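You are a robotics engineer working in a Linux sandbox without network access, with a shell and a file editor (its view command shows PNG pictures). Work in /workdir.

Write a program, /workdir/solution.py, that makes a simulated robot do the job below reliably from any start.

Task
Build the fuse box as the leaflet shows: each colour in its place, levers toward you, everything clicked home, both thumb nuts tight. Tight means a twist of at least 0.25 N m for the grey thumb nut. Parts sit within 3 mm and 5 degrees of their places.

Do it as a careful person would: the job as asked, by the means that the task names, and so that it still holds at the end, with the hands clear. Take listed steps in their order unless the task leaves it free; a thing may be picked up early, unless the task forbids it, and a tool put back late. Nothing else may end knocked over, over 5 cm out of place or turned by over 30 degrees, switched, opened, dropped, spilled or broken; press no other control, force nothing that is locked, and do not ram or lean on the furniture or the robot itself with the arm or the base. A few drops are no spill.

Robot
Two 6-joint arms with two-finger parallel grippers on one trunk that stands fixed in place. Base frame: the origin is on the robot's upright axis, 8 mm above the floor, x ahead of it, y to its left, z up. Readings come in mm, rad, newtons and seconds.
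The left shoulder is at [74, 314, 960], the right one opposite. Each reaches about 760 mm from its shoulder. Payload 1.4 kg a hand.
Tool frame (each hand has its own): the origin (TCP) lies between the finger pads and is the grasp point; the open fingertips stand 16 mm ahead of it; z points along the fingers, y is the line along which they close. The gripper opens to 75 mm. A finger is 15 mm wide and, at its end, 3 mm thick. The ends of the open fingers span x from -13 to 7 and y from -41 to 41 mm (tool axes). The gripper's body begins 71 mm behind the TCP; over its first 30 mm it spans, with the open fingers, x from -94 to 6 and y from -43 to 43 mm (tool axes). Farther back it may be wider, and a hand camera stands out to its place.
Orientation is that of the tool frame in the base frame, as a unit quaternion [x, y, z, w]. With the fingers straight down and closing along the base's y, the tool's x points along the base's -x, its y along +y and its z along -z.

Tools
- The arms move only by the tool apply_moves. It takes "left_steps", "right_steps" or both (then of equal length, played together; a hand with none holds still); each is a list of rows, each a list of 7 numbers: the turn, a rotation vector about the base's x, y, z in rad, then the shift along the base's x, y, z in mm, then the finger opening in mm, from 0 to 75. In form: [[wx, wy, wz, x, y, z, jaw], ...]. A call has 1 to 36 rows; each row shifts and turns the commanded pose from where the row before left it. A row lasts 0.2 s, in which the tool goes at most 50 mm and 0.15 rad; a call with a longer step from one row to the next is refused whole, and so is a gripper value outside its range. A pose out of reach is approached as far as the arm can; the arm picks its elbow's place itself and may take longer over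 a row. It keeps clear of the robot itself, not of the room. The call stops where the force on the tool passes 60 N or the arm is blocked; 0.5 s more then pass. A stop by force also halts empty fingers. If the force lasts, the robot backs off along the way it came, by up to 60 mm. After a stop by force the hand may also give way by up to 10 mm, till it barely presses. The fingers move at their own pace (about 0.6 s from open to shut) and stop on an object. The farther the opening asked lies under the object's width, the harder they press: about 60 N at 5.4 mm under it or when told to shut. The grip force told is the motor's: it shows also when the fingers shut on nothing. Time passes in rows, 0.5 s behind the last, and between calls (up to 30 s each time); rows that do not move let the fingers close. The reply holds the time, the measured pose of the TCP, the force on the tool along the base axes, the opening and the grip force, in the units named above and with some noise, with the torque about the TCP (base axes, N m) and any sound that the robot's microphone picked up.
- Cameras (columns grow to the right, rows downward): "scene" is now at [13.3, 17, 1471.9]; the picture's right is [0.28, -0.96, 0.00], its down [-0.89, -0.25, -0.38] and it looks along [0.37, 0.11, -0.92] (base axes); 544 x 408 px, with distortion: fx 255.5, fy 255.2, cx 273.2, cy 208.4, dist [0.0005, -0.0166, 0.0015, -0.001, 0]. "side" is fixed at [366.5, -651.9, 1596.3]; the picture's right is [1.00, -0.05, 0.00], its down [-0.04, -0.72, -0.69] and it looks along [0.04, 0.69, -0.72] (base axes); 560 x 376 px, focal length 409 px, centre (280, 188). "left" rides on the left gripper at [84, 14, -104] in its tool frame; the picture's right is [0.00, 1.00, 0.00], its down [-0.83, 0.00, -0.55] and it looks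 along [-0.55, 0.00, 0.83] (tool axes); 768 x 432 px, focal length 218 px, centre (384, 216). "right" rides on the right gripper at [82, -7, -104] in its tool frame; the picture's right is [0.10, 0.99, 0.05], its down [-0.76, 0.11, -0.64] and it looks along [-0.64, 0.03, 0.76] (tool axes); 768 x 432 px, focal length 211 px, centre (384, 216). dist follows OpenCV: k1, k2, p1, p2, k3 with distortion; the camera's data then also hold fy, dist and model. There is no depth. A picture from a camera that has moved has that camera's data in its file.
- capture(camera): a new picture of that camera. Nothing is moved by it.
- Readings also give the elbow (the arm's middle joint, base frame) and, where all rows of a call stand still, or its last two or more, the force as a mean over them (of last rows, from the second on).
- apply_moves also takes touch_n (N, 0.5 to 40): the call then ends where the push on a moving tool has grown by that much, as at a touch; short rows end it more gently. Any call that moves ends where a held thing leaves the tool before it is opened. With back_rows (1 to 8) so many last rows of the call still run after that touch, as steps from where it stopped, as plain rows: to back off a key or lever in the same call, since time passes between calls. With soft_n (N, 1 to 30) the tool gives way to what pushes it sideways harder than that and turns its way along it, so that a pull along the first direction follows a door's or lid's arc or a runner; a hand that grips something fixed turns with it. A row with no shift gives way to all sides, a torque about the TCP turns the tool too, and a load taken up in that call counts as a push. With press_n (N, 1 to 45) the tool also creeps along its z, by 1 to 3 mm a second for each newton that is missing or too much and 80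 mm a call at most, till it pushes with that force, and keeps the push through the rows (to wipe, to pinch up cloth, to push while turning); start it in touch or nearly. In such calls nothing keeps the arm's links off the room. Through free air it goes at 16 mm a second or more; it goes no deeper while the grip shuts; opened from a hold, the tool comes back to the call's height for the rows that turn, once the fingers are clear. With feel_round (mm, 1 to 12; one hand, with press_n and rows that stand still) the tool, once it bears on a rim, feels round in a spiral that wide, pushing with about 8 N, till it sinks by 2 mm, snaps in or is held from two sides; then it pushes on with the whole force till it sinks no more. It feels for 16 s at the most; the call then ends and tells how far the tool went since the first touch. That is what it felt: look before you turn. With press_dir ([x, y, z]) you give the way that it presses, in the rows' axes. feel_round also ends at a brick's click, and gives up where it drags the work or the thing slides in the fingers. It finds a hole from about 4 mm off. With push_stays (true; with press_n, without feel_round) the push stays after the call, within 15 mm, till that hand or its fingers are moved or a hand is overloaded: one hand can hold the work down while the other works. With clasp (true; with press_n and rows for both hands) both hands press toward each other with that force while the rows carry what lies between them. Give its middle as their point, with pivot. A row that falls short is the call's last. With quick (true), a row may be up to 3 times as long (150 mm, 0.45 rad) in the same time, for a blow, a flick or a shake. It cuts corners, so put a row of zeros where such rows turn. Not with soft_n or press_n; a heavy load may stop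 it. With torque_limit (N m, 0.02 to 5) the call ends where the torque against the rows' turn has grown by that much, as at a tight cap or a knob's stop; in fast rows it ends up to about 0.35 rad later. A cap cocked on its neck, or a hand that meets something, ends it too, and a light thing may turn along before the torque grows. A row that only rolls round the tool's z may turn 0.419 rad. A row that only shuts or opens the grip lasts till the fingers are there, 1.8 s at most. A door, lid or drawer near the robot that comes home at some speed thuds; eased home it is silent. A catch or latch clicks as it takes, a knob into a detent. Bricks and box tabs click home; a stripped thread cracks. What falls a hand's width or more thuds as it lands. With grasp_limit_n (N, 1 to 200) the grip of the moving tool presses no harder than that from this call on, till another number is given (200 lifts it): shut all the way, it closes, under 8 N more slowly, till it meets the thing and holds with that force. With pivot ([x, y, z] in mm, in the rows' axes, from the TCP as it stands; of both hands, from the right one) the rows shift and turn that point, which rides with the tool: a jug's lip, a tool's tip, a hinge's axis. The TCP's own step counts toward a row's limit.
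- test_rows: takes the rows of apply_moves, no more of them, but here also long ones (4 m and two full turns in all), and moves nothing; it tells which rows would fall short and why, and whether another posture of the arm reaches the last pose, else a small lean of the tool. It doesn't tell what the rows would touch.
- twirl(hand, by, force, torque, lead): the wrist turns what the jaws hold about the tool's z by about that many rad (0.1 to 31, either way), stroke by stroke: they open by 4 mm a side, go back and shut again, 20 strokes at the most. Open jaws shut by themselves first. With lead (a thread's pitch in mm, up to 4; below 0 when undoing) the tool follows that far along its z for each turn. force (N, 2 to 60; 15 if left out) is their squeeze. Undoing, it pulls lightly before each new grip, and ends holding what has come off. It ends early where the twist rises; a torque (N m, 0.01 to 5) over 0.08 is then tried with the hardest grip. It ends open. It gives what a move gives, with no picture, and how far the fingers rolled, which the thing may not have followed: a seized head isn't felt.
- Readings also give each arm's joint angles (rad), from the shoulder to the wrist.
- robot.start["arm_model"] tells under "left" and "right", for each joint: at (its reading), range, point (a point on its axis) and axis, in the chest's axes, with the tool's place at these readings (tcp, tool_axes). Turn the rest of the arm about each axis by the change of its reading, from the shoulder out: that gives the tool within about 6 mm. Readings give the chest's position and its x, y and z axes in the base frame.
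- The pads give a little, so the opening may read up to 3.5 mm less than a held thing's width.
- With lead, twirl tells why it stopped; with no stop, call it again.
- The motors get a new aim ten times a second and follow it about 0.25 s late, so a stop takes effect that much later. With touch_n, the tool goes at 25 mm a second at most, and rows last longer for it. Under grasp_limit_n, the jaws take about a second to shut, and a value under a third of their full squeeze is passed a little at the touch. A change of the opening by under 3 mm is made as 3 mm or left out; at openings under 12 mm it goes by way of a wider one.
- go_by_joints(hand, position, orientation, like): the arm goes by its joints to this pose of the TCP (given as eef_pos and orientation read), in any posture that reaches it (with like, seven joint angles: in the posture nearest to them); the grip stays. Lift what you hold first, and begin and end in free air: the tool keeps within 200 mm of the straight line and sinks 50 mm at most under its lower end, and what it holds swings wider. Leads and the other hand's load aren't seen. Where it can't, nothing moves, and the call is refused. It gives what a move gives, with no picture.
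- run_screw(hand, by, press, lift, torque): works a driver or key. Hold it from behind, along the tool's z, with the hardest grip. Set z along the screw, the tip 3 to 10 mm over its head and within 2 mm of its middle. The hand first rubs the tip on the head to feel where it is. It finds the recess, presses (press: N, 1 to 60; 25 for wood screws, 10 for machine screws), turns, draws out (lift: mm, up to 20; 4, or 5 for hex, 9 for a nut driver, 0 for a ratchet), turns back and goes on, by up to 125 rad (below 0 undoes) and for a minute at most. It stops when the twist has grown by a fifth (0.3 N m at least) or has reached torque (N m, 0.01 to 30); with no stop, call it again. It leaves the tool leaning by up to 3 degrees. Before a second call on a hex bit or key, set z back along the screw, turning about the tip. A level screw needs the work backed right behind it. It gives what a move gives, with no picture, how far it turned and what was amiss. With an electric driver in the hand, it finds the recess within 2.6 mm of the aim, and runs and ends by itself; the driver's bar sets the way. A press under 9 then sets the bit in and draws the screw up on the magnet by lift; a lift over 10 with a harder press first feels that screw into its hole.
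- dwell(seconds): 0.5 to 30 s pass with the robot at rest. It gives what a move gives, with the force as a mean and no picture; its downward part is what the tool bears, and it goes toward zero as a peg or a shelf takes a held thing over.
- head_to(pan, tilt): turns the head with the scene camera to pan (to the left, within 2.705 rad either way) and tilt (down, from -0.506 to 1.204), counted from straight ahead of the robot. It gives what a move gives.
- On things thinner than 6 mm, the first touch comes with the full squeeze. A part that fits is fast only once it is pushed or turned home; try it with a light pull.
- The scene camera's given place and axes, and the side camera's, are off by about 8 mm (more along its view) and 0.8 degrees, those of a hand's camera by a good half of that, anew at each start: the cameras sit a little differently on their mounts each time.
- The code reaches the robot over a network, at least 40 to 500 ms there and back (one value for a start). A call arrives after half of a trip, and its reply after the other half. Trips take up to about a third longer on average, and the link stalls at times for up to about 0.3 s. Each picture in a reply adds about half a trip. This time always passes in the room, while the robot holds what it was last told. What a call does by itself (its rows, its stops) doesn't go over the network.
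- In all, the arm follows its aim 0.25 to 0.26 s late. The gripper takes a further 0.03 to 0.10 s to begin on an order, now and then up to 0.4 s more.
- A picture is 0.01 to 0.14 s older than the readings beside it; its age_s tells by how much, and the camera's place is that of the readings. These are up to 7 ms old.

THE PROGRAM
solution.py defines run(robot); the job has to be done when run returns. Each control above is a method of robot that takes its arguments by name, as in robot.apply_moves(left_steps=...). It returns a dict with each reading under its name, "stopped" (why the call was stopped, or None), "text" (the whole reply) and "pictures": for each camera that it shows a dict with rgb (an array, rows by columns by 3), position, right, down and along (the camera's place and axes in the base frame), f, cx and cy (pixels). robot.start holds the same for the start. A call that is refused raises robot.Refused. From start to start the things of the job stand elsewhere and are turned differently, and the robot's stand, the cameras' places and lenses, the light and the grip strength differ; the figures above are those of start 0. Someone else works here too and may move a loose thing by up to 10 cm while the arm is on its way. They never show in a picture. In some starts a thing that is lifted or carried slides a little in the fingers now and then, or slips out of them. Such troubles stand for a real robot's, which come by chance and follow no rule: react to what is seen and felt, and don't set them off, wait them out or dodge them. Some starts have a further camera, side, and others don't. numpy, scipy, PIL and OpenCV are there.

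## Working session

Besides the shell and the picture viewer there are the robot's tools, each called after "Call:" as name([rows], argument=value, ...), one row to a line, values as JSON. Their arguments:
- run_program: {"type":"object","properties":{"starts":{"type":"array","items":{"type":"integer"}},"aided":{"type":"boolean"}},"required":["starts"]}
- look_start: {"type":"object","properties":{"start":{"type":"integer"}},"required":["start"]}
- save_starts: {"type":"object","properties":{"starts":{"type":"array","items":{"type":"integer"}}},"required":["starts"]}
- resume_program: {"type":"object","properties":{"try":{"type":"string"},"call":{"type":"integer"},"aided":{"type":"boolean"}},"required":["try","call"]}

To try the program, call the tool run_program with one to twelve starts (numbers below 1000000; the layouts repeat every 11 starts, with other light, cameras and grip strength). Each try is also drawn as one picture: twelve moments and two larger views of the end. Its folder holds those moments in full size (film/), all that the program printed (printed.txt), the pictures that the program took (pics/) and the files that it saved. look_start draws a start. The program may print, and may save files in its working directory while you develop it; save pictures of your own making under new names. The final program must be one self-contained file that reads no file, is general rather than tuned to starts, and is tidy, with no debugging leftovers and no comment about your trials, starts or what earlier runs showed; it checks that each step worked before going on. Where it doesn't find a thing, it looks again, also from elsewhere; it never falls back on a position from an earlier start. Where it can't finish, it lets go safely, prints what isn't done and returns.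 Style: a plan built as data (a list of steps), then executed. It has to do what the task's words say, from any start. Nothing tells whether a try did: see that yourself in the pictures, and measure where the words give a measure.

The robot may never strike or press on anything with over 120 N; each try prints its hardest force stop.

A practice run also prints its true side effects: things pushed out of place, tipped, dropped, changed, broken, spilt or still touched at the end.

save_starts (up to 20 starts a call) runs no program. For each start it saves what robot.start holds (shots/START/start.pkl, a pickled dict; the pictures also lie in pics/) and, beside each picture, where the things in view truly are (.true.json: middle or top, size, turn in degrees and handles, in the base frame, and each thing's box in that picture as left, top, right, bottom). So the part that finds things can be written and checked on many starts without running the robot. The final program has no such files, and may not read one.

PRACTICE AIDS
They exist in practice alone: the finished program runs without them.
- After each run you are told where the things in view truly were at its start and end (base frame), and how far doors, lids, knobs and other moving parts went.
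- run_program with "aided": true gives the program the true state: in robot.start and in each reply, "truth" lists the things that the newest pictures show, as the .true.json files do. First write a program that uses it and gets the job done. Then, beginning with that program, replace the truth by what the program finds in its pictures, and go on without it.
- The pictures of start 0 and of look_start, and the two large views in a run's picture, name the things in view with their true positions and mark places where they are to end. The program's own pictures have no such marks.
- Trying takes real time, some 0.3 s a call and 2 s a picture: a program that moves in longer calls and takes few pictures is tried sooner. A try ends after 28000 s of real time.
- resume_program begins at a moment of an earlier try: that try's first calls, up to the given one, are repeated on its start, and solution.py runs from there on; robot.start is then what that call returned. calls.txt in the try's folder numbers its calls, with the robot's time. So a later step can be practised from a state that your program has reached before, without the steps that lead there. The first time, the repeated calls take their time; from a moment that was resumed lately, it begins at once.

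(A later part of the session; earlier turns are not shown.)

```bash
cd /workdir && cat src/j_work.py
```

```text
# --------------------------------------------------------------------------------------------
# Handling parts
# --------------------------------------------------------------------------------------------

IN_HAND = np.array([0.8, 0.15, 0.8, 0.7 * DEG, 1.5 * DEG, 0.7 * DEG])    # how a part may shift when it is gripped
HARD_PUSH = 48.0    # N
DITHER = [(0, 0), (0, 0), (1, 0), (-1, 0), (0, 1), (0, -1), (1.7, 1), (-1.7, -1), (1.7, -1), (-1.7, 1)]


class Fitter(Crew):
    def __init__(self, robot):
        super().__init__(robot)
        self.fitted = {}

    def seat(self, step):
        return self.world.base.pose @ shift(np.array(step.place) * self.world.scale)

    def nearest_hand(self, point):
        free = [hand for hand in self.hands if not self.world.held_by(hand)]
        return min(free, key=lambda hand: np.linalg.norm(point - ROOT[hand.side]))

    def lose(self, part):
        part.last_place = part.centre
        self.world.put(part, None, None, None)

    def seek(self, parts):
        """Looks for lost parts: where they were last, then all over the table."""
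        world, views = self.world, []
        rounds = [[(self.nearest_hand(p), np.r_[p[:2], world.ground(p)[0]], distance, UP) for distance in (240, 280, 280, 320)]
                  for p in (part.last_place for part in parts) if p is not None]
        rounds += [[(hand, *spot) for spot in self.tour(hand)] for hand in self.hands]
        for spots in rounds:
            for hand, target, distance, toward in spots:
                self.park(self.other(hand))
                views.append(self.look_at(hand, target, distance, 95, toward=toward, unlike=views))
            self.spot(Search(views, world), parts)
            if all(part.rel is not None for part in parts):
                return

    def take(self, hand, part, grasp):
        """Shuts the fingers on a part and makes it the hand's.  The pads centre it and square it up."""
        world, grasps = self.world, grasps_of(part.kind, self.world.scale)
        G, width = grasps.poses[grasp], grasps.widths[grasp]
        self.open(hand, 0)
        if not width - 4.5 < hand.width < width + 5 or hand.width < 0.8:
            missed = f'the fingers shut to {hand.width:.1f} mm, not {width:.1f} mm'
            self.open(hand, width + 9)
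            raise Setback(missed)
        off = gap(shift(PAD_MIDDLE), inv(hand.pose) @ part.pose @ G @ shift(PAD_MIDDLE)) * [1, 0, 1, 0, 1, 0]
        pads = hand.pose @ shift(PAD_MIDDLE)
        world.put(part, pads @ twist(off) @ shift(-PAD_MIDDLE) @ inv(G), hand, IN_HAND, pads)
        part.grasp = grasp

    def pick(self, part, leg):
        world, hand, grasps = self.world, leg.hand, grasps_of(part.kind, self.world.scale)
        G = grasps.poses[leg.grasp]
        self.park(self.other(hand))
        world.put(part, leg.pose, part.parent, spread(1.5, 60 / part.shape.radius, 0.4))
        relief, hand.jaw = world.relief(), grasps.openings[leg.grasp]

        def tool():
            return off_ground(world, slanted(part.pose, G[None], leg.slant), hand.jaw)[0]

        hand.open_to(hand.jaw)
        height = self.clear_above(hand, raised(tool(), 16), relief)[2, 3] - tool()[2, 3]
        self.travel(hand, raised(tool(), height), relief)
        self.look(hand, part)
        if not part.seen:
            self.lose(part)
            raise Setback(f'the {part.kind} is not where it was')
        self.settle(hand, raised(tool(), height - 6), 1.0)
        self.look(hand)
        self.settle(hand, raised(tool(), height - 6), 1.0)
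        self.step(hand, (6 - height) * UP, 8)
        self.look(hand)
        if self.settle(hand, tool(), 0.8, tries=3) > 2.5:
            raise Setback(f'the fingers do not get round the {part.kind}')
        self.take(hand, part, leg.grasp)
        self.step(hand, 3 * UP, 3)
        self.line(hand, self.clear_above(hand, self.aimed_pose(hand), world.relief()), 12)
        self.check_hold(hand, part)

    def check_hold(self, hand, part, *things):
        """Sees how the part sits in the fingers."""
        world = self.world
        if hand.width < 0.8:
            self.lose(part)
            raise Setback(f'the {part.kind} has slipped out')
        world.loosen(part, IN_HAND * 0.5, hand.pose @ shift(PAD_MIDDLE))
        self.look(hand, part, *things)

    def let_go(self, hand, part, parent):
        self.open(hand, max(hand.width + 9, 15))
        self.world.put(part, part.pose, parent, spread(1.0, 50 / part.shape.radius))
        self.line(hand, self.clear_above(hand, raised(self.aimed_pose(hand), 15), self.world.relief()), 10)
        self.look(hand, self.world.base, part)

    def lay(self, part, leg):
        world, hand, relief = self.world, part.parent, self.world.relief()
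        self.park(self.other(hand))
        self.travel(hand, self.clear_above(hand, leg.pose @ inv(part.rel), relief), relief)
        self.check_hold(hand, part)
        self.settle(hand, raised(leg.pose @ inv(part.rel), 4), 1.5, apply(part.rel, part.shape.corners))
        self.step(hand, (leg.pose[2, 3] - part.pose[2, 3] - 0.5) * UP, 2)
        self.let_go(hand, part, world.board)

    def hand_over(self, part, leg):
        world, giver, taker, grasps = self.world, part.parent, leg.hand, grasps_of(part.kind, self.world.scale)
        G, relief = grasps.poses[leg.grasp], world.relief()
        self.travel(giver, leg.pose @ inv(part.rel), relief)
        self.check_hold(giver, part)
        taker.jaw = grasps.openings[leg.grasp] + 4
        self.travel(taker, part.pose @ G @ shift(0, 0, -60), relief)
        for back, tolerance in ((35, 3), (18, 1.2), (0, 0.8)):
            self.look(taker)
            self.settle(taker, part.pose @ G @ shift(0, 0, -back), tolerance)
        self.look(giver)
        self.look(taker)
        self.settle(taker, part.pose @ G, 0.8)
        self.take(taker, part, leg.grasp)
        self.open(giver, giver.width + 12)
        self.line(giver, self.aimed_pose(giver) @ shift(0, 0, -50), 12)
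        self.look(giver)
        self.park(giver)

    def fit(self, part, leg, step):
        """Lowers a held part into its place, a little to another side each time that it does not go in."""
        world, hand, relief, snaps = self.world, part.parent, self.world.relief(), self.snaps

        def tool(height, x=0.0, y=0.0):
            return self.seat(step) @ shift(x, y, height) @ leg.pose @ inv(part.rel)

        def align(T, tolerance):
            self.settle(hand, T, tolerance, apply(part.rel, part.shape.corners))

        def look(*things):
            for eye in eyes:
                self.look(eye, *things)

        def height():
            corners = apply(part.rel, part.shape.corners)
            return (apply(hand.pose, corners) - apply(tool(0), corners))[:, 2].max()

        self.park(self.other(hand))
        high = self.clear_above(hand, tool(step.entry, step.aside), relief)
        self.travel(hand, high, relief)
        world.loosen(world.base, spread(0.5, 0.2, 0.1))
        self.check_hold(hand, part, world.base)
        align(tool(high[2, 3] - tool(0)[2, 3], step.aside), 1.5)
        self.step(hand, (tool(step.entry + 2)[2, 3] - hand.pose[2, 3]) * UP, 10)
        eyes = self.watch(hand, part) + [hand]
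        for x, y in DITHER:
            for tolerance in (1.0, 0.6):
                look()
                align(tool(step.entry, x + step.aside / 10, y), tolerance)
            self.lower(hand, tool(step.release)[2, 3])
            world.loosen(part, IN_HAND, hand.pose @ shift(PAD_MIDDLE))
            look()
            if height() < step.release + 4:
                wrist = abs(leverage(hand.side, hand.arm.q, PAD_MIDDLE)[3:, 2]).max()
                if not step.snaps or self.snaps > snaps or self.press(hand, min(HARD_PUSH, 4 / wrist), PAD_MIDDLE) or 'busbar' not in part.kind:
                    break
            self.step(hand, (tool(step.entry + 1)[2, 3] - self.aimed_pose(hand)[2, 3]) * UP, 6)
            world.loosen(world.base, spread(1, 0.4, 0.1))
            self.check_hold(hand, part, world.base)
        else:
            raise Setback(f'the {part.kind} does not go into its place')
        self.ease(hand)
        self.let_go(hand, part, world.base)
        self.park(self.other(hand))
        if step.snaps and self.snaps == snaps:
            print('no snap in hand')
            self.push_home(part, step, step.push)
            if self.snaps == snaps:
                raise Setback(f'the {part.kind} does not click home')

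    def watch(self, hand, part):
        """Brings the other hand's camera to see a held part from the side.  Lists that hand if it gets there."""
        watcher, top = self.other(hand), apply(part.pose, part.shape.high * UP)
        side = unit(np.cross(UP, hand.camera.pose[:3, 3] - hand.pose[:3, 3]))
        try:
            self.go_before(watcher, top, 190, toward=side * np.sign(side @ (ROOT[watcher.side] - top)) + UP)
        except Setback:
            return []
        return [watcher]

    def lower(self, hand, level):
        """Goes down in short steps till the tool is at a level, or touches something."""
        for _ in range(12):
            if hand.force[2] < TOUCH and hand.pose[2, 3] > level + 0.7:
                self.step(hand, max(level - hand.pose[2, 3], -4) * UP, 2, rest=2)

    def push_home(self, part, step, point):
        """Pushes on a point of a part with shut fingertips."""
        world, relief = self.world, self.world.relief()

        def tip():
            return apply(self.seat(step), np.array(point) * world.scale)

        turns = np.array([turn('x', side) @ turn('y', -pitch) @ turn('z', roll) @ shift(0, 0, -TIP) for side in (-20, 0, 20)
                          for pitch in range(0, 51, 5) for roll in range(-90, 91, 15)])
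        ways = []
        for hand in self.hands:
            poses = facing(hand.side, tip()) @ turns
            above = raised(poses, part.centre[2] - apply(self.seat(step), part.shape.middle)[2] + 5)
            cost = reach_cost(hand, poses) + relief.cost(above, 0) + 8 * (1 + poses[:, 2, 2]) + abs(poses[:, 2, 1])
            ways.append((cost.min(), hand, poses[np.argmin(cost)]))
        _, hand, T = min(ways, key=lambda way: way[0])
        T = shift(-tip()) @ T
        self.park(self.other(hand))
        self.open(hand, 0)
        high = self.clear_above(hand, shift(tip()) @ T, relief)
        height = high[2, 3] - T[2, 3] - tip()[2]
        self.travel(hand, high, relief)
        self.look(hand, world.base)
        self.settle(hand, shift(tip() + (height - 5) * UP) @ T, 1.0, [[0, 0, TIP]])
        self.step(hand, (5 - height) * UP, 4)
        self.look(hand)
        self.lower(hand, hand.pose[2, 3] - 8)
        self.press(hand, HARD_PUSH, [0, 0, TIP])
        self.step(hand, 25 * UP)
        world.loosen(part, spread(2, 2))
        self.look(hand, world.base)

    def press(self, hand, force, point):
        """Pushes straight down ever harder, till something snaps home or the force is reached, and eases off."""
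        snaps, start, load = self.snaps, hand.aim, np.zeros(3)
        out = unit((apply(hand.pose, WRIST) - ROOT[hand.side]) * [1, 1, 0])
        for _ in range(16):
            if self.snaps > snaps or hand.force[2] > force - 1.5:
                break
            aside = hand.force * [1, 1, 0] - 0.75 * out * (out @ hand.force)    # friction shows most along the arm
            load += min(4.5, force - hand.force[2]) * UP - 0.6 * aside
            self.play(hand, between(hand.aim, braced(hand.side, start, load, point), 5, 2.5), rest=2)
        self.play(hand, between(hand.aim, start, 8, 4), rest=2)
        return self.snaps > snaps

    def ease(self, hand):
        for _ in range(5):
            if hand.force[2] > 3:
                self.step(hand, 0.55 * hand.force[2] * UP, 6, rest=2)

    def bring(self, step):
        """Takes a part of the step's kind from where it lies to its place."""
        world, shunned, part, leg = self.world, [], None, None
        for _ in range(10):
            try:
                if leg and leg.then and sits_well(world, part):
                    leg = leg.then
                else:
                    part, leg = self.choose(step, shunned)
                if leg is None:
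                    return False
                if leg.action == 'pick':
                    shunned.append((leg.hand, leg.grasp))
                    self.pick(part, leg)
                elif leg.action == 'lay':
                    self.lay(part, leg)
                elif leg.action == 'pass':
                    self.hand_over(part, leg)
                else:
                    self.fit(part, leg, step)
                    self.fitted[part] = step
                    return True
            except Setback as trouble:
                print(f'{step.kind}: {trouble}')
                if 'does not go' in str(trouble): return False
                leg = None
        return False

    def choose(self, step, shunned):
        """The part that is easiest to bring, and its next leg."""
        loose = [part for part in self.world.parts if part.kind == step.kind and part not in self.fitted]
        if all(part.rel is None for part in loose):
            self.seek(loose)
        held = [part for part in loose if isinstance(part.parent, Hand)]
        goal = raised(self.seat(step), step.release)
        ways = [(part, Route(self.world, part, goal, shunned).next_leg()) for part in held or loose if part.rel is not None]
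        return min((way for way in ways if way[1]), key=lambda way: way[1].cost, default=(None, None))
```

```bash
cd /workdir && cat src/i_move.py src/e_arm.py
```

```text
# --------------------------------------------------------------------------------------------
# Moving and looking
# --------------------------------------------------------------------------------------------

TOUCH = 5.5     # N; an upward force over this is more than the joints' friction


class Setback(Exception):
    """An action did not work out; the step looks again and tries anew."""


def facing(side, point):
    """The tool at a point, fingers down, camera toward the arm's root."""
    x, y, _ = np.asarray(point) - ROOT[side]
    return shift(point) @ turn('z', np.arctan2(y, x) / DEG) @ turn('y', 180)


def between(A, B, mm, degrees=6.0):
    """Poses on the straight way from A to B, at most so far apart."""
    distance, angle = apart(A, B)
    count = int(max(distance / mm, angle / degrees)) + 1
    return [nudge(A, gap(A, B) * (k + 1) / count) for k in range(count)]


def swing(side, a, b, mm=42.0, degrees=7.8):
    """Poses on the way from one set of joint angles to another, at most so far apart."""
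    poses = linkage(side, np.linspace(a, b, 21))[0]
    distance, angle = np.max([apart(A, B) for A, B in zip(poses, poses[1:])], axis=0) * 20
    return list(linkage(side, np.linspace(a, b, int(max(distance / mm, angle / degrees)) + 2)[1:])[0])


class Crew:
    """The robot's two hands at work in the world."""

    def __init__(self, robot):
        self.robot, self.world = robot, World(robot.start)
        self.hands = list(self.world.hands.values())
        self.snaps = 0

    def other(self, hand):
        return self.hands[hand is self.hands[0]]

    def play(self, hand, aims, rest=1, **options):
        """Leads the hand through these aims, which are poses as the arm reads them.  Returns the last reply."""
        aims = [hand.aim, *aims]
        aims += aims[-1:] * rest
        rows = [[*np.roll(gap(A, B), 3).tolist(), float(hand.jaw)] for A, B in zip(aims, aims[1:])]
        for first in range(0, len(rows), 36):
            reply = self.robot.apply_moves(**{hand.side + '_steps': rows[first:first + 36]}, **options)
            hand.aim = aims[min(first + 36, len(rows))]
            self.snaps += any(word in reply['text'].partition('heard')[2] for word in ('snap', 'click'))
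            for each in self.hands:
                each.read(reply)
            if reply['stopped'] or 'out of reach' in reply['text']:
                hand.aim = reading_pose(reply, hand.side)
                if not options:
                    raise Setback(f"the {hand.side} arm stopped: {reply['stopped'] or 'out of reach'}")
                break
        return reply

    def open(self, hand, width):
        hand.jaw = min(width, 75.0)
        self.play(hand, [], rest=2)

    def aim_for(self, hand, T):
        """The aim that brings the tool truly to a pose, or as near to it as the arm reaches."""
        for _ in range(40):
            q, margin = hand.reach(T)
            if margin > 1:
                return linkage(hand.side, q)[0]
            if (q > LOWEST + 0.01).all() and (q < HIGHEST - 0.01).all():
                T = shift(-3 * unit((apply(T, WRIST) - ROOT[hand.side]) * [1, 1, 0])) @ T
            else:
                q = np.clip(q, LOWEST + 0.02, HIGHEST - 0.02)
                T = linkage(hand.side, q + hand.arm.bends(q))[0] @ hand.rel
        raise Setback('a pose is out of reach')

    def aimed_pose(self, hand):
        """Where the tool would truly be if it were at its aim."""
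        q = joints(hand.side, hand.aim)[0]
        return linkage(hand.side, q + hand.arm.bends(q))[0] @ hand.rel

    def straight(self, hand, A, B, pace):
        aims = [self.aim_for(hand, T) for T in [A] + between(A, B, pace)]
        return [T for a, b in zip(aims, aims[1:]) for T in between(a, b, 40)]

    def line(self, hand, T, pace=20.0, **options):
        return self.play(hand, self.straight(hand, self.aimed_pose(hand), T, pace), **options)

    def step(self, hand, vector, pace=20.0, **options):
        return self.line(hand, shift(vector) @ self.aimed_pose(hand), pace, **options)

    def settle(self, hand, T, tolerance, points=None, tries=8):
        """Corrects the aim till the points (tool frame) are where this pose has them.  Returns their miss."""
        points = np.array([[0, -15, TIP], [0, 15, TIP]]) if points is None else points
        for attempt in range(tries + 1):
            miss = np.linalg.norm((apply(T, points) - apply(hand.pose, points)) * [1, 1, 0.5], axis=1).max()
            if miss < tolerance * (1 + 0.05 * attempt) or attempt == tries or self.held_up(hand):
                return miss
            self.line(hand, nudge(self.aimed_pose(hand), gap(hand.pose, T) * (0.9 if miss > 2 else 0.65)))

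    def held_up(self, hand):
        """Whether something keeps the hand from its aim."""
        return hand.force[2] > TOUCH or np.linalg.norm(gap(hand.pose, self.aimed_pose(hand))[:2]) > 4

    def room_between(self, hand, poses):
        """About the least distance from the other arm, for each of these poses of a hand."""
        other = self.other(hand)
        shares = np.linspace(0, 1, 5)[:, None]

        def forearm(each, tools):
            points = linkage(each.side, joints(each.side, tools)[0])[1]
            return np.concatenate([points[:, 2:3] * shares + points[:, 3:4] * (1 - shares),
                                   (tools[:, :3] @ [-30, 0, -70, 1])[:, None]], 1)

        arms = np.linalg.norm(forearm(hand, poses)[:, :, None] - forearm(other, other.pose[None])[0], axis=-1)
        return np.minimum(hands_gap(poses, other.pose[None])[:, 0], arms.reshape(len(poses), -1)[:, :-1].min(1) - 110)

    def free(self, hand, poses, relief):
        """Whether the hand, with what it holds, is well clear of everything at each pose."""
        poses, part = np.array(poses), self.world.held_by(hand)
        clear = np.isfinite(relief.cost(poses, hand.width, 3) + relief.cost(poses, max(hand.jaw, hand.width), 3))
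        if part:
            clear &= relief.over(poses @ part.rel, skin(part.shape.solids, 12), 3).min(1) > 0
        return clear

    def clear_above(self, hand, T, relief):
        """The lowest pose over T at which the hand is well clear."""
        poses = [raised(T, height) for height in range(0, 200, 4)]
        return poses[np.argmax(np.r_[self.free(hand, poses, relief)[:-1], True])]

    def travel(self, hand, T, relief):
        """Takes the hand to a pose that is well clear, over whatever is in the way."""
        start = self.aimed_pose(hand)
        lifted = self.clear_above(hand, start, relief)
        for extra in (None, 0, 25, 50, 80, 120, 170):
            level = -np.inf if extra is None else max(lifted[2, 3], T[2, 3]) + extra
            A, B = (raised(end, max(level - end[2, 3], 0)) for end in (lifted, T))
            up, down = self.straight(hand, start, A, 25), self.straight(hand, B, T, 25)
            a, b = (joints(hand.side, aim)[0] for aim in (up[-1], self.aim_for(hand, B)))
            way = np.array(swing(hand.side, a + hand.arm.bends(a), b + hand.arm.bends(b), 10, 4))
            if self.free(hand, raised(way, 2), relief).all():
                if self.room_between(hand, way).min() < 12:
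                    break
                return self.play(hand, up + swing(hand.side, a, b) + down)
        raise Setback(f'there is no free way for the {hand.side} hand')

    def park(self, hand):
        T = facing(hand.side, [240, 520 * np.sign(ROOT[hand.side][1]), 970])
        if apart(hand.aim, T)[0] > 60:
            self.travel(hand, T, self.world.relief())

    def photo(self, hand):
        view = View(self.robot.capture(camera=hand.side)['pictures'][hand.side])
        view.develop(hand.gain, hand.palette)
        return view

    def look(self, hand, *things):
        """Takes a picture and corrects the estimates by it.  The things named may have slid."""
        view = self.photo(hand)
        self.world.enter(hand, view)
        for thing in things:
            self.world.catch_up(hand, view, thing)
        self.world.observe(hand, view)
        return view

    def vantage(self, hand, target, distance, relief, toward=UP, unlike=()):
        """A tool pose whose camera sees the target from about this distance and direction, and its cost."""
        turns = np.array([turn('x', side) @ turn('y', -pitch) @ turn('z', roll) for side in (-50, -25, 0, 25, 50)
                          for pitch in range(-15, 61, 15) for roll in range(-105, 106, 30)])
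        rays = unit(np.array([[0, -0.3, 1], [-0.5, -0.25, 1], [0.5, -0.25, 1]]))
        factors = np.repeat([1, 1.25, 1.55, 1.9], len(rays))
        aims = apply(hand.camera.rel, np.tile(rays, (4, 1)) * distance * factors[:, None])
        poses = (facing(hand.side, target) @ turns[:, None] @ np.array([shift(-aim) for aim in aims])).reshape(-1, 4, 4)
        sight = (poses @ hand.camera.rel)[:, :3, 3] - target
        cost = 3 * np.tile(factors, len(turns)) - 4 * unit(sight) @ unit(toward) + reach_cost(hand, poses) * 2
        cost += 0.15 * abs(hand.reach(poses)[0] - hand.arm.q).max(1)
        for view in unlike:
            cost += 2.5 * np.exp(-(np.linalg.norm(unit(sight) - unit(view.pose[:3, 3] - target), axis=1) / 0.5) ** 2)
        some = np.argsort(cost)[:min(600, np.isfinite(cost).sum())]
        line = target + unit(sight[some])[:, None] * np.arange(25, 150, 8)[:, None]
        cost[some] += 4 * (relief.over(np.eye(4)[None], line.reshape(-1, 3), 0).reshape(len(some), -1).min(1) < 0)
        for centre, radius in zip(apply(self.other(hand).pose, BALLS[2:, :3]), BALLS[2:, 3]):
            cost[some] += 2 * (np.linalg.norm(line - centre, axis=2).min(1) < 0.8 * radius)
        return poses[some], cost[some]

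    def look_at(self, hand, target, distance, blind=False, **wishes):
        """Brings the camera before a target.  `blind`: keeps over the height that any part may have."""
        self.go_before(hand, target, distance, blind, **wishes)
        return self.look(hand)

    def go_before(self, hand, target, distance, blind=False, **wishes):
        world = self.world
        poses, cost = self.vantage(hand, target, distance, world.relief(), **wishes)
        extra = [(Shape([block(600, 330, (0, blind), 'unknown')]), world.board.pose)] if blind else []
        extra += [(part.shape, part.pose) for part in [world.held_by(self.other(hand))] if part]
        relief = world.relief(extra=extra)
        if not world.held_by(hand):
            hand.jaw = 15.0
        cost += relief.cost(poses, 15, 4) + np.where(self.room_between(hand, poses) > 35, 0, np.inf)
        if not np.isfinite(cost.min()):
            raise Setback('there is no place to look from')
        self.travel(hand, poses[np.argmin(cost)], relief)

    def find_kit(self):
        """Finds the box roughly with the head's camera."""
        world = self.world
        for pan in (None, 0, -0.4, 0.4):
            if pan is not None:
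                self.robot.head_to(pan=pan, tilt=1.1)
            view = View(self.robot.capture(camera='scene')['pictures']['scene'])
            likeness, T = find_base(view, world.kit_shapes(), shift(480, 0, 748) @ turn('z', -90), 360, range(-40, 41, 4))
            if likeness > 0.45:
                world.put(world.board, T, None, spread(0, 0))
                world.put(world.base, T, world.board, spread(0, 0))
                return world.doubt()
        raise Setback('the box is not in sight')

    def tour(self, hand):
        """The spots that a hand looks at in a survey, with distances and directions."""
        k = -np.sign(ROOT[hand.side][1])
        spots = [(0, 0, 330, 0.3, -0.6), (0, 0, 280, 0.9, 0), (0, 0, 280, -0.3, -0.6), (70, 190, 250, 0, 0),
                 (230, 130, 260, -0.3, -0.1), (380, 130, 260, 0.5, -0.2), (400, -30, 260, 0.4, -0.2),
                 (300, -40, 250, 0, -0.7), (200, -70, 250, -0.2, 0)]
        board = self.world.board.pose
        return [(apply(board, [k * x, y, 10]), distance, board[:3, :3] @ [k * a, b, 1]) for x, y, distance, a, b in spots]

    def survey(self):
        """Learns the arms' errors, the kit's size and colours, and where the parts lie."""
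        world, taken = self.world, []
        for hand in self.hands:
            home = facing(hand.side, [240, 520 * np.sign(ROOT[hand.side][1]), 970])
            self.play(hand, swing(hand.side, joints(hand.side, hand.aim)[0], joints(hand.side, home)[0]))
        self.find_kit()
        for hand in self.hands:
            for number, (target, distance, toward) in enumerate(self.tour(hand)):
                self.go_before(hand, target, distance, 95 if number else 130, toward=toward)
                view = self.photo(hand)
                world.enter(hand, view)
                if number == 0 or number < 3 and not world.base.seen:
                    world.assume(hand, world.base, find_base(view, world.kit_shapes(), world.base.pose, 90, range(-9, 10, 3))[1])
                world.observe(hand, view)
                taken.append((hand, hand.width, view))
            self.park(hand)
            hand.gain, hand.palette = learn_colours([view for each, _, view in taken if each is hand], world.items())
        world.doubt()
        for hand, width, view in taken:
            parked = hand.arm.q
            view.develop(hand.gain, hand.palette)
            hand.open_to(width)
            world.enter(hand, view)
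            world.observe(hand, view)
            hand.arm.read(parked)
        world.fix_scale()
        search = Search([view for *_, view in taken], world)
        search.explain(world.items()[:-1])
        T, support = search.settle(Shape(leaflet_model(208, 'white')), world.scenery()[-1][1], (12, 12, 8, 5, 3))
        if support > 0.15:
            world.leaflet_rel = inv(world.board.pose) @ T
        self.spot(search, world.parts)

    def spot(self, search, parts):
        """Finds these parts in the search's views.  Devices that lie on their side are told apart last."""
        world = self.world
        for lying in (False, True):
            for part in parts:
                kind = KINDS[part.kind]
                if part.rel is not None or lying and part.kind not in ROW:
                    continue
                search.explain(world.items())
                rests = kind.rests[:1] if part.kind in ROW and not lying else kind.rests
                merit, T = search.best(part.shape, rests, kind.paints + ('white',) * lying)
                if merit > 0.45:
                    world.put(part, T, world.board, spread(1.0, 40 / part.shape.radius))

# --------------------------------------------------------------------------------------------
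# The arms' geometry
# --------------------------------------------------------------------------------------------

SIDES = ('left', 'right')
ROOT = {'left': np.array([60, 300, 959.9]), 'right': np.array([60, -300, 959.9])}
UPPER, FORE, BEND, LINK = 264.0, np.hypot(60, 245), np.arctan2(60, 245), 74.0
WRIST = np.array([-44.0, 0.0, -166.3])      # the wrist's centre in the tool frame
LOWEST = np.array([-2.58, -1.535, 0.035, -1.535, 0.035, -2.059])
HIGHEST = np.array([2.58, 2.059, 3.054, 1.535, 3.106, 2.059])
GIVE = np.array([0.17, 0.16, 0.15, 2.5, 4.5, 4.5]) * DEG      # how far each motor yields to 1 N m
RESERVE = 10.0      # of the reach stays unused, because a straight arm strays from its readings
STRETCHED = np.array([0, 1.0, 1.2, 0.6, 1.57, 0])     # a usual posture at work


def dot(a, b):
    return (a * b).sum(-1)


def joints(side, T, bends=0):
    """The joint angles for tool poses, and how far (about mm) these lie within the arm's reach."""
    x, z = T[..., :3, 0], T[..., :3, 2]
    wrist = T[..., :3, 3] + T[..., :3, :3] @ WRIST - ROOT[side]
    out = unit(wrist * [1, 1, 0])
    lean = np.arctan2(dot(z, out), z[..., 2]) % (2 * np.pi)
    r, h = dot(wrist, out) - 20 - LINK * np.sin(lean), wrist[..., 2] - LINK * np.cos(lean)
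    elbow = np.arccos(np.clip((r * r + h * h - UPPER ** 2 - FORE ** 2) / (2 * UPPER * FORE), -1, 1))
    shoulder = np.arctan2(r, h) - np.arctan2(FORE * np.sin(elbow), UPPER + FORE * np.cos(elbow))
    hinge = np.cos(lean)[..., None] * out - np.sin(lean)[..., None] * UP
    q = np.stack([np.arctan2(out[..., 1], out[..., 0]), shoulder, elbow + BEND, lean - shoulder - elbow - BEND,
                  np.arccos(np.clip(dot(z, np.cross(UP, out)), -1, 1)),
                  np.arctan2(dot(np.cross(hinge, x), z), dot(hinge, x))], -1) - bends
    return q, np.minimum(UPPER + FORE - RESERVE - np.hypot(r, h), 150 * np.minimum(q - LOWEST, HIGHEST - q).min(-1))


def linkage(side, q):
    """For joint angles: the tool's pose, and a point on each joint's axis and that axis."""
    q = np.moveaxis(np.asarray(q, float), -1, 0)[..., None]
    out = np.concatenate([np.cos(q[0]), np.sin(q[0]), 0 * q[0]], -1)
    across = np.cross(UP, out)

    def toward(angle):
        return np.sin(angle) * out + np.cos(angle) * UP

    lean = q[1] + q[2] + q[3]
    shoulder = ROOT[side] + 20 * out
    elbow = shoulder + UPPER * toward(q[1])
    fore = elbow + FORE * toward(q[1] + q[2] - BEND)
    wrist = fore + LINK * toward(lean)
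    hinge = toward(lean + np.pi / 2)
    z = np.sin(q[4]) * toward(lean) + np.cos(q[4]) * across
    x = np.cos(q[5]) * hinge + np.sin(q[5]) * np.cross(z, hinge)
    T = np.zeros(out.shape[:-1] + (4, 4))
    T[..., :3, :3], T[..., 3, 3] = np.stack([x, np.cross(z, x), z], -1), 1
    T[..., :3, 3] = wrist - T[..., :3, :3] @ WRIST
    points = np.stack([ROOT[side] + 0 * out, shoulder, elbow, fore, wrist, wrist], -2)
    return T, points, np.stack([UP + 0 * out, across, across, across, hinge, z], -2)


def torques(side, q):
    """About the torque of the arm's own weight on each joint, in N m."""
    T, points, axes = linkage(side, q)
    masses = [(1.2, 1, points[1:3].mean(0)), (0.9, 2, points[2:4].mean(0)), (0.5, 3, points[3:5].mean(0)),
              (0.75, 5, apply(T, [-40, 0, -105]))]
    return sum(dot(axes, np.cross(centre - points, -UP)) * kg * 0.00981 * (np.arange(6) <= last)
               for kg, last, centre in masses)


def leverage(side, q, point):
    """The torque on each joint (N m) for 1 N along each axis, at a point of the tool."""
    T, points, axes = linkage(side, q)
    return np.cross(axes, apply(T, point) - points) / 1000


def braced(side, aim, force, point):
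    """The aim with which the arm stays where it is under a force at a point of the tool."""
    q = joints(side, shift(-0.3 * force * UP) @ aim)[0]
    return linkage(side, np.clip(q - GIVE * (leverage(side, q, point) @ force), LOWEST + 0.01, HIGHEST - 0.01))[0]
```

```bash
cd /workdir && cat src/g_world.py src/c2_kinds.py
```

```text
# --------------------------------------------------------------------------------------------
# What is where: one Kalman filter over the arms' errors and the poses of all things
# --------------------------------------------------------------------------------------------

STATES = 1 + 6 * 32     # the kit's scale, then blocks of six numbers


def spread(mm, degrees, level=1.0):
    """Six standard deviations.  A small `level` is for a thing that stays flat on what bears it."""
    return np.array([mm, mm, mm * level, degrees * DEG * level, degrees * DEG * level, degrees * DEG])


class Frame:
    """An uncertain pose, kept relative to whatever carries it."""

    def __init__(self, slot, parent=None, rel=None):
        self.slot, self.parent, self.rel = slot, parent, rel

    @property
    def pose(self):
        return self.parent.pose @ self.rel if self.parent else self.rel

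    def motion(self):
        """How each state moves this frame."""
        J = self.parent.motion() if self.parent else np.zeros((6, STATES))
        J[:, self.slot] += screws(self.pose)
        return J

    def correct(self, change):
        if self.rel is not None:
            self.rel = self.rel @ twist(change[self.slot])


class Thing(Frame):
    """A frame with a shape.  `shown` edge points were looked for last, and the share `support` found."""

    def __init__(self, slot, kind, shape):
        super().__init__(slot)
        self.kind, self.shape, self.shown, self.support = kind, shape, 0, 0.0
        self.last_place = self.grasp = None

    @property
    def centre(self):
        return apply(self.pose, self.shape.middle)

    @property
    def seen(self):
        return self.shown >= 12 and self.support >= 0.2


class Arm:
    """An arm whose joints truly stand off their readings, by an offset and by sagging."""

    def __init__(self, slot, side):
        self.slot, self.side = slot, side
        self.errors = np.r_[np.zeros(6), 0, 0.08, 0, 0.32, 0.15, 0] * DEG
        self.q = self.pose = self.screws = None

    def bends(self, q):
        return self.errors[:6] + self.errors[6:] * torques(self.side, q)

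    def read(self, q):
        self.q = q
        self.pose, points, axes = linkage(self.side, q + self.bends(q))
        self.screws = np.c_[np.cross(points, axes), axes].T

    def motion(self):
        J = np.zeros((6, STATES))
        J[:, self.slot] = np.c_[self.screws, self.screws * torques(self.side, self.q)]
        return J

    def correct(self, change):
        self.errors = self.errors + change[self.slot]
        self.read(self.q)


class Hand(Frame):
    """The true tool frame of an arm, with its camera and its fingers."""

    def __init__(self, world, side, start):
        super().__init__(world.claim(), Arm(world.claim(12), side), np.eye(4))
        self.side, self.arm, self.width = side, self.parent, None
        self.mount = inv(reading_pose(start, side)) @ View(start['pictures'][side]).told
        self.camera = Frame(world.claim(), self, self.mount)
        self.fingers = Thing(world.claim(), 'fingers', None)
        self.fingers.parent, self.fingers.rel = self, np.eye(4)
        self.gain, self.palette = np.ones(3, np.float32), np.array(list(PAINTS.values()), np.float32)
        self.read(start)
        self.looked_from, self.aim, self.jaw = self.arm.q, reading_pose(start, side), 75.0

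    def read(self, reading):
        self.arm.read(joints(self.side, reading_pose(reading, self.side))[0])
        self.open_to(reading[self.side + '_gripper_width'])
        self.force = np.array(reading.get(self.side + '_mean force', reading[self.side + '_wrist_force']))

    def open_to(self, width):
        if self.width is None or abs(width - self.width) > 0.05:
            self.width = width
            self.fingers.shape, self.palm = Shape(fingers_model(width, range(3))), Shape(palm_model(width))

    def reach(self, T):
        """The joint readings that put the tool truly at these poses, and the margin of reach."""
        if T.ndim > 2:
            return joints(self.side, T, self.arm.bends(STRETCHED))
        T = T @ inv(self.rel)
        return joints(self.side, T, self.arm.bends(joints(self.side, T, self.arm.bends(self.arm.q))[0]))

    def items(self):
        return [(self.fingers.shape, self.pose), (self.palm, self.pose)]


def reading_pose(reading, side):
    return pose(Rotation.from_quat(reading[side + '_orientation']).as_matrix(), reading[side + '_eef_pos'])


class World:
    def __init__(self, start):
        self.scale, self.cov, self.claimed = 1.0, np.zeros((STATES, STATES)), 1
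        self.hands = {side: Hand(self, side, start) for side in SIDES}
        self.chance = np.random.default_rng(0)
        self.table, self.trunk = Shape(table_model()), Shape(trunk_model())
        self.leaflet, self.leaflet_rel = Shape(leaflet_model(230, 'unknown')), shift(-45, 238, TABLE_Z)
        self.things = [Thing(self.claim(), name, Shape(kind.solids))
                       for name, kind in KINDS.items() for _ in range(kind.count)]
        self.board, self.base, *self.parts = self.things

    def claim(self, count=6):
        self.claimed += count
        return slice(self.claimed - count, self.claimed)

    def doubt(self):
        """Keeps the estimates of the arms, the board and the base, but trusts them no more than at first."""
        deviations = np.zeros(STATES)
        deviations[0] = 0.03
        for hand in self.hands.values():
            deviations[hand.arm.slot] = np.array([2, 1, 1, 2.5, 2, 2.5, 0, 0.04, 0.08, 0.1, 0.3, 0]) * DEG
            deviations[hand.camera.slot] = spread(3.5, 0.5)
        deviations[self.board.slot] = spread(20, 3) * [1, 1, 0.6, 0, 0, 1]
        deviations[self.base.slot] = spread(1.5, 1, 0.05)
        self.cov = np.diag(deviations ** 2)

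    def known(self):
        return [thing for thing in self.things if thing.rel is not None]

    def kit_shapes(self):
        return [self.base.shape, self.board.shape, self.table]

    def scenery(self):
        return [(self.table, self.board.pose), (self.leaflet, self.board.pose @ self.leaflet_rel)]

    def held_by(self, hand):
        return next((part for part in self.known() if part.parent is hand), None)

    def items(self, without=()):
        """What stands and lies about, as shapes with poses."""
        resting = [thing for thing in self.known() if thing not in without and not isinstance(thing.parent, Hand)]
        return [(thing.shape, thing.pose) for thing in resting] + self.scenery()

    def moving_items(self):
        held = [part for part in self.known() if isinstance(part.parent, Hand)]
        return [(part.shape, part.pose) for part in held] + [item for hand in self.hands.values() for item in hand.items()]

    def relief(self, without=(), extra=()):
        return Relief(self.items(without) + [(self.trunk, np.eye(4)), *extra], self.board.pose @ turn('z', rotvec(self.base.rel)[2] / DEG))

    def ground(self, points):
        """The height of the board or table under points, and whether they are over the open table."""
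        x, y, _ = apply(inv(self.board.pose), points).T / self.scale
        on_board = (abs(x) < BOARD_X) & (y > BOARD_Y[0]) & (y < BOARD_Y[1])
        level = self.board.pose[2, 3] + np.where(on_board, BOARD_Z * self.scale, TABLE_Z)
        return level, (x > -620) & (x < 560) & (y > -330) & (y < np.where(abs(x + 45) < 245, 255, 330))

    def put(self, thing, T, parent, deviations, about=None):
        """Gives a thing a new pose and carrier (T None: it is lost)."""
        thing.parent, thing.rel = parent, T if T is None or parent is None else inv(parent.pose) @ T
        self.cov[thing.slot] = self.cov[:, thing.slot] = 0
        if T is not None:
            self.loosen(thing, deviations, about)

    def loosen(self, frame, deviations, about=None):
        """Allows for a motion along and about the axes of `about` (by default upright, at its centre)."""
        A = screws(inv(frame.pose) @ (shift(frame.centre) if about is None else about)) * deviations
        self.cov[frame.slot, frame.slot] += A @ A.T

    def relative_motion(self, frame, other):
        return screws(inv(frame.pose)) @ (frame.motion() - other.motion())

    def correct(self, change):
        for hand in self.hands.values():
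            for frame in (hand.arm, hand, hand.camera):
                frame.correct(change)
        for thing in self.things:
            thing.correct(change)
        if change[0]:
            self.scale *= 1 + change[0]
            for thing in self.things:
                thing.shape = Shape(KINDS[thing.kind].solids, self.scale)

    def fix_scale(self):
        self.cov -= np.outer(self.cov[0], self.cov[0]) / self.cov[0, 0]
        self.cov[0] = self.cov[:, 0] = 0

    def enter(self, hand, view):
        """Puts the hand where it took the view.  What is unexplained of its pose fades as it moves."""
        hand.arm.read(joints(hand.side, view.told @ inv(hand.mount))[0])
        for each in self.hands.values():
            keep = 0.95 * np.exp(-np.linalg.norm(each.arm.q - each.looked_from) / 0.6)
            each.rel, each.looked_from = twist(keep * gap(np.eye(4), each.rel)), each.arm.q
            self.cov[each.slot] *= keep
            self.cov[:, each.slot] *= keep
            self.loosen(each, spread(0.6, 0.2) * np.sqrt(1 - keep ** 2), each.pose @ shift(WRIST))
        view.pose = hand.camera.pose

    def assume(self, hand, thing, T):
        """Shifts the estimates so that the hand's camera has the thing about where T appears now."""
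        J = self.relative_motion(thing, hand.camera)
        S = J @ self.cov @ J.T + np.diag(spread(3, 3, 5) ** 2)
        self.correct(self.cov @ J.T @ np.linalg.solve(S, gap(np.eye(4), inv(thing.pose) @ T)))

    def catch_up(self, hand, view, thing):
        """Follows a thing that has slid, on what bears it or between the fingers.  Tells whether it has."""
        others = [item for item in self.items() + self.moving_items() if item[0] is not thing.shape]
        if isinstance(thing.parent, Hand):
            about, steps = thing.parent.pose @ shift(PAD_MIDDLE), np.array([10, 0, 10, 0, 25 * DEG, 0])
        else:
            about, steps = shift(thing.centre), np.array([16, 16, 0, 0, 0, 14 / thing.shape.radius])

        def edges(T, reach):
            item = thing.shape, T
            return Edges(Drawing(view, [item] + others, view.window([item], 8)), 0, reach)

        def fitted(T, rounds):
            for size, reach in rounds:
                found = edges(T, reach)
                if len(found.points) < 20:
                    return T, 0.0
                T = T @ twist(found.likeliest(T, (screws(inv(T) @ about) * steps * size)[:, steps > 0]))
            A = screws(inv(T) @ about) * spread(1.2, 1.2)
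            return T, adjust([[edges(T, 3)]], [T], np.zeros(6), A @ A.T)[2][0]

        (near, stayed), (far, slid) = fitted(thing.pose, [(0.12, 4)]), fitted(thing.pose, [(1, 28), (0.3, 10)])
        if slid < max(1.15 * stayed + 0.02, 0.22) or max(apart(near, far)) < 1.5:
            return False
        thing.rel = inv(thing.parent.pose) @ far
        self.loosen(thing, steps * 0.15, about)
        return True

    def observe(self, hand, view):
        """Fits everything that the view shows to its edges, and corrects the estimates by that."""
        moved, things = np.zeros(STATES), [hand.fingers] + self.known()
        others = [(hand.palm, hand.pose)] + self.scenery()
        others += [item for other in self.hands.values() if other is not hand for item in other.items()]
        for limit in (12, 10, 8, 6, 4, 3):
            view.pose, others[0] = hand.camera.pose, (hand.palm, hand.pose)
            drawing = Drawing(view, [(thing.shape, thing.pose) for thing in things] + others)
            sights = {thing: self._sight(hand, thing, drawing, i, limit) for i, thing in enumerate(things)}
            used = [thing for thing in things if thing.shown >= 12]
            while used:
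                J = np.vstack([sights[thing][0] for thing in used])
                S = J @ self.cov @ J.T + np.diag(np.tile(spread(0.2, 0.15) ** 2, len(used)))
                x, information, support = adjust([[sights[t][1]] for t in used], [t.pose for t in used], -J @ moved, S)
                for thing, share in zip(used, support):
                    thing.support = share
                if all(thing.seen for thing in used) or abs(x).max() > 8:
                    break
                used = [thing for thing in used if thing.seen]
            if not used:
                self.correct(-moved)
                break
            change = self.cov @ J.T @ np.linalg.solve(S, x + J @ moved) - moved
            self.correct(change)
            moved += change
            if abs(x.reshape(-1, 6) * [1, 1, 1, 50, 50, 50]).max() < 1.2:
                break
        if used:
            gain = J.T @ information @ np.linalg.solve(np.eye(len(S)) + S @ information, J)
            self.cov -= self.cov @ (gain + gain.T) / 2 @ self.cov
        view.pose, view.own = hand.camera.pose, self.moving_items()

    def _sight(self, hand, thing, drawing, index, limit):
        """How the states move a thing in the picture, and its edges, sought as far off as it may be."""
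        J = self.relative_motion(thing, hand.camera)
        eye = apply(inv(thing.pose), drawing.view.pose[:3, 3])
        if thing is not hand.fingers:
            J[:3, 0] = eye
        variance = np.diag(J @ self.cov @ J.T)
        doubt = np.sqrt(variance[:3].max() + variance[3:].max() * min(thing.shape.radius, 150) ** 2)
        edges = Edges(drawing, index, int(np.clip(2 + 2.5 * doubt * drawing.view.f / np.linalg.norm(eye), 3, limit)))
        thing.shown, thing.support = len(edges.points), 0.0
        return J, edges


@dataclass
class Patch:
    """A box on a part whose two sides along `axis` can be pinched."""
    axis: str
    x: object
    y: object
    z: object
    cost: float = 0.0
    slant: float = 0.0      # degrees by which the closing line may be off that axis at first


@dataclass
class Kind:
    solids: list
    count: int = 1
    paints: tuple = ()      # the colours that it is sought by
    rests: tuple = ()       # the ways in which it can lie, upright first
    twins: tuple = ()       # the turns that leave it as it was
    patches: tuple = ()
    heft: float = 0.01      # cost for each mm that it is held off its middle
    lays: tuple = ()        # the ways in which it is safely laid down, if not all of them


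UPRIGHT = (np.eye(4),)
HALF_TURN = UPRIGHT + (turn('z', 180),)
ROLLED = UPRIGHT + (turn('x', 90), turn('x', 180))


def device_kind(solids, count, paint, half):
    patches = [Patch('y', half, 21.6, (42.6, 64)), Patch('x', half, 21.6, (40, 64), 0.5),
               Patch('x', half, 43.5, (5, 42.6), 1)]
    patches += [Patch('z', half, (k * 21.6, k * 43.5), (0, 42.6), 1) for k in (-1, 1)]
    return Kind(solids, count, (paint,), UPRIGHT + (turn('y', 90), turn('y', -90)), UPRIGHT, patches, 0.02)


def busbar_kind(colour):
    teeth = np.arange(-4, 5) * PITCH
    patches = [Patch('y', 78.1, 2.8, (0, 11), 0, 20)]
    patches += [Patch('z', (x - 6, x + 6), 2.8, (-7.7, 11), 1, 10) for x in teeth[[0, 1, 7, 8]]]
    patches += [Patch('x', (x - 2.7, x + PITCH + 2.7), 2.75, (-9, 0), 4) for x in teeth[[0, 3, 7]]]
    return Kind(busbar_model(colour), 1, (colour,), ROLLED, HALF_TURN, patches, lays=(turn('x', 90), turn('x', -90)))


KINDS = {
    'board': Kind(board_model()),
    'base': Kind(base_model()),
    'cover': Kind(cover_model(), 1, ('white',), UPRIGHT, UPRIGHT,
                  [Patch('x', (k * 109.2, k * 119.5), (-38.1, 12.7), (42.9, 57)) for k in (-1, 1)], 0.03),
    'strip': Kind(strip_model(), 1, ('red', 'yellow'), ROLLED[:2] + (turn('x', -90),), UPRIGHT,
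                  [Patch('y', 95.7, 7.7, (0, 9.8)), Patch('y', 95.7, 7.7, (3, 9.8)), Patch('z', 95.7, 7.7, (0, 9.8))]),
    **{colour: device_kind(breaker_model(colour, top), ROW.count(colour), colour, 8.35)
       for colour, top in dict(blue=69.6, red=70.6, yellow=68.6, green=67.6, orange=66.7).items()},
    'blue busbar': busbar_kind('blue'),
    'brown busbar': busbar_kind('brown'),
    'earth bar': Kind(earth_model(), 1, ('fir',), ROLLED, HALF_TURN,
                      [Patch('y', 53, 5.5, (0, 10.7)), Patch('z', 48.4, 5.5, (0, 15))]),
    'grommet': Kind(grommet_model(), 2, ('black',), ROLLED[:2],
                    HALF_TURN + tuple(shift(0, 0, 16.2) @ turn(axis, 180) for axis in 'xy'),
                    [Patch(axis, 17.2, 5.6, (0, 16.2), cost) for axis, cost in dict(y=0, x=1.5, z=1).items()]),
    'switch': device_kind(switch_model(), 1, 'white', 17),
    'nut': Kind(nut_model(), 2, ('slate',), ROLLED[::2], tuple(turn('z', a) for a in range(0, 360, 30)),
                [Patch('y', 7, 13, (6.3, 17))], 0.1),
}
```

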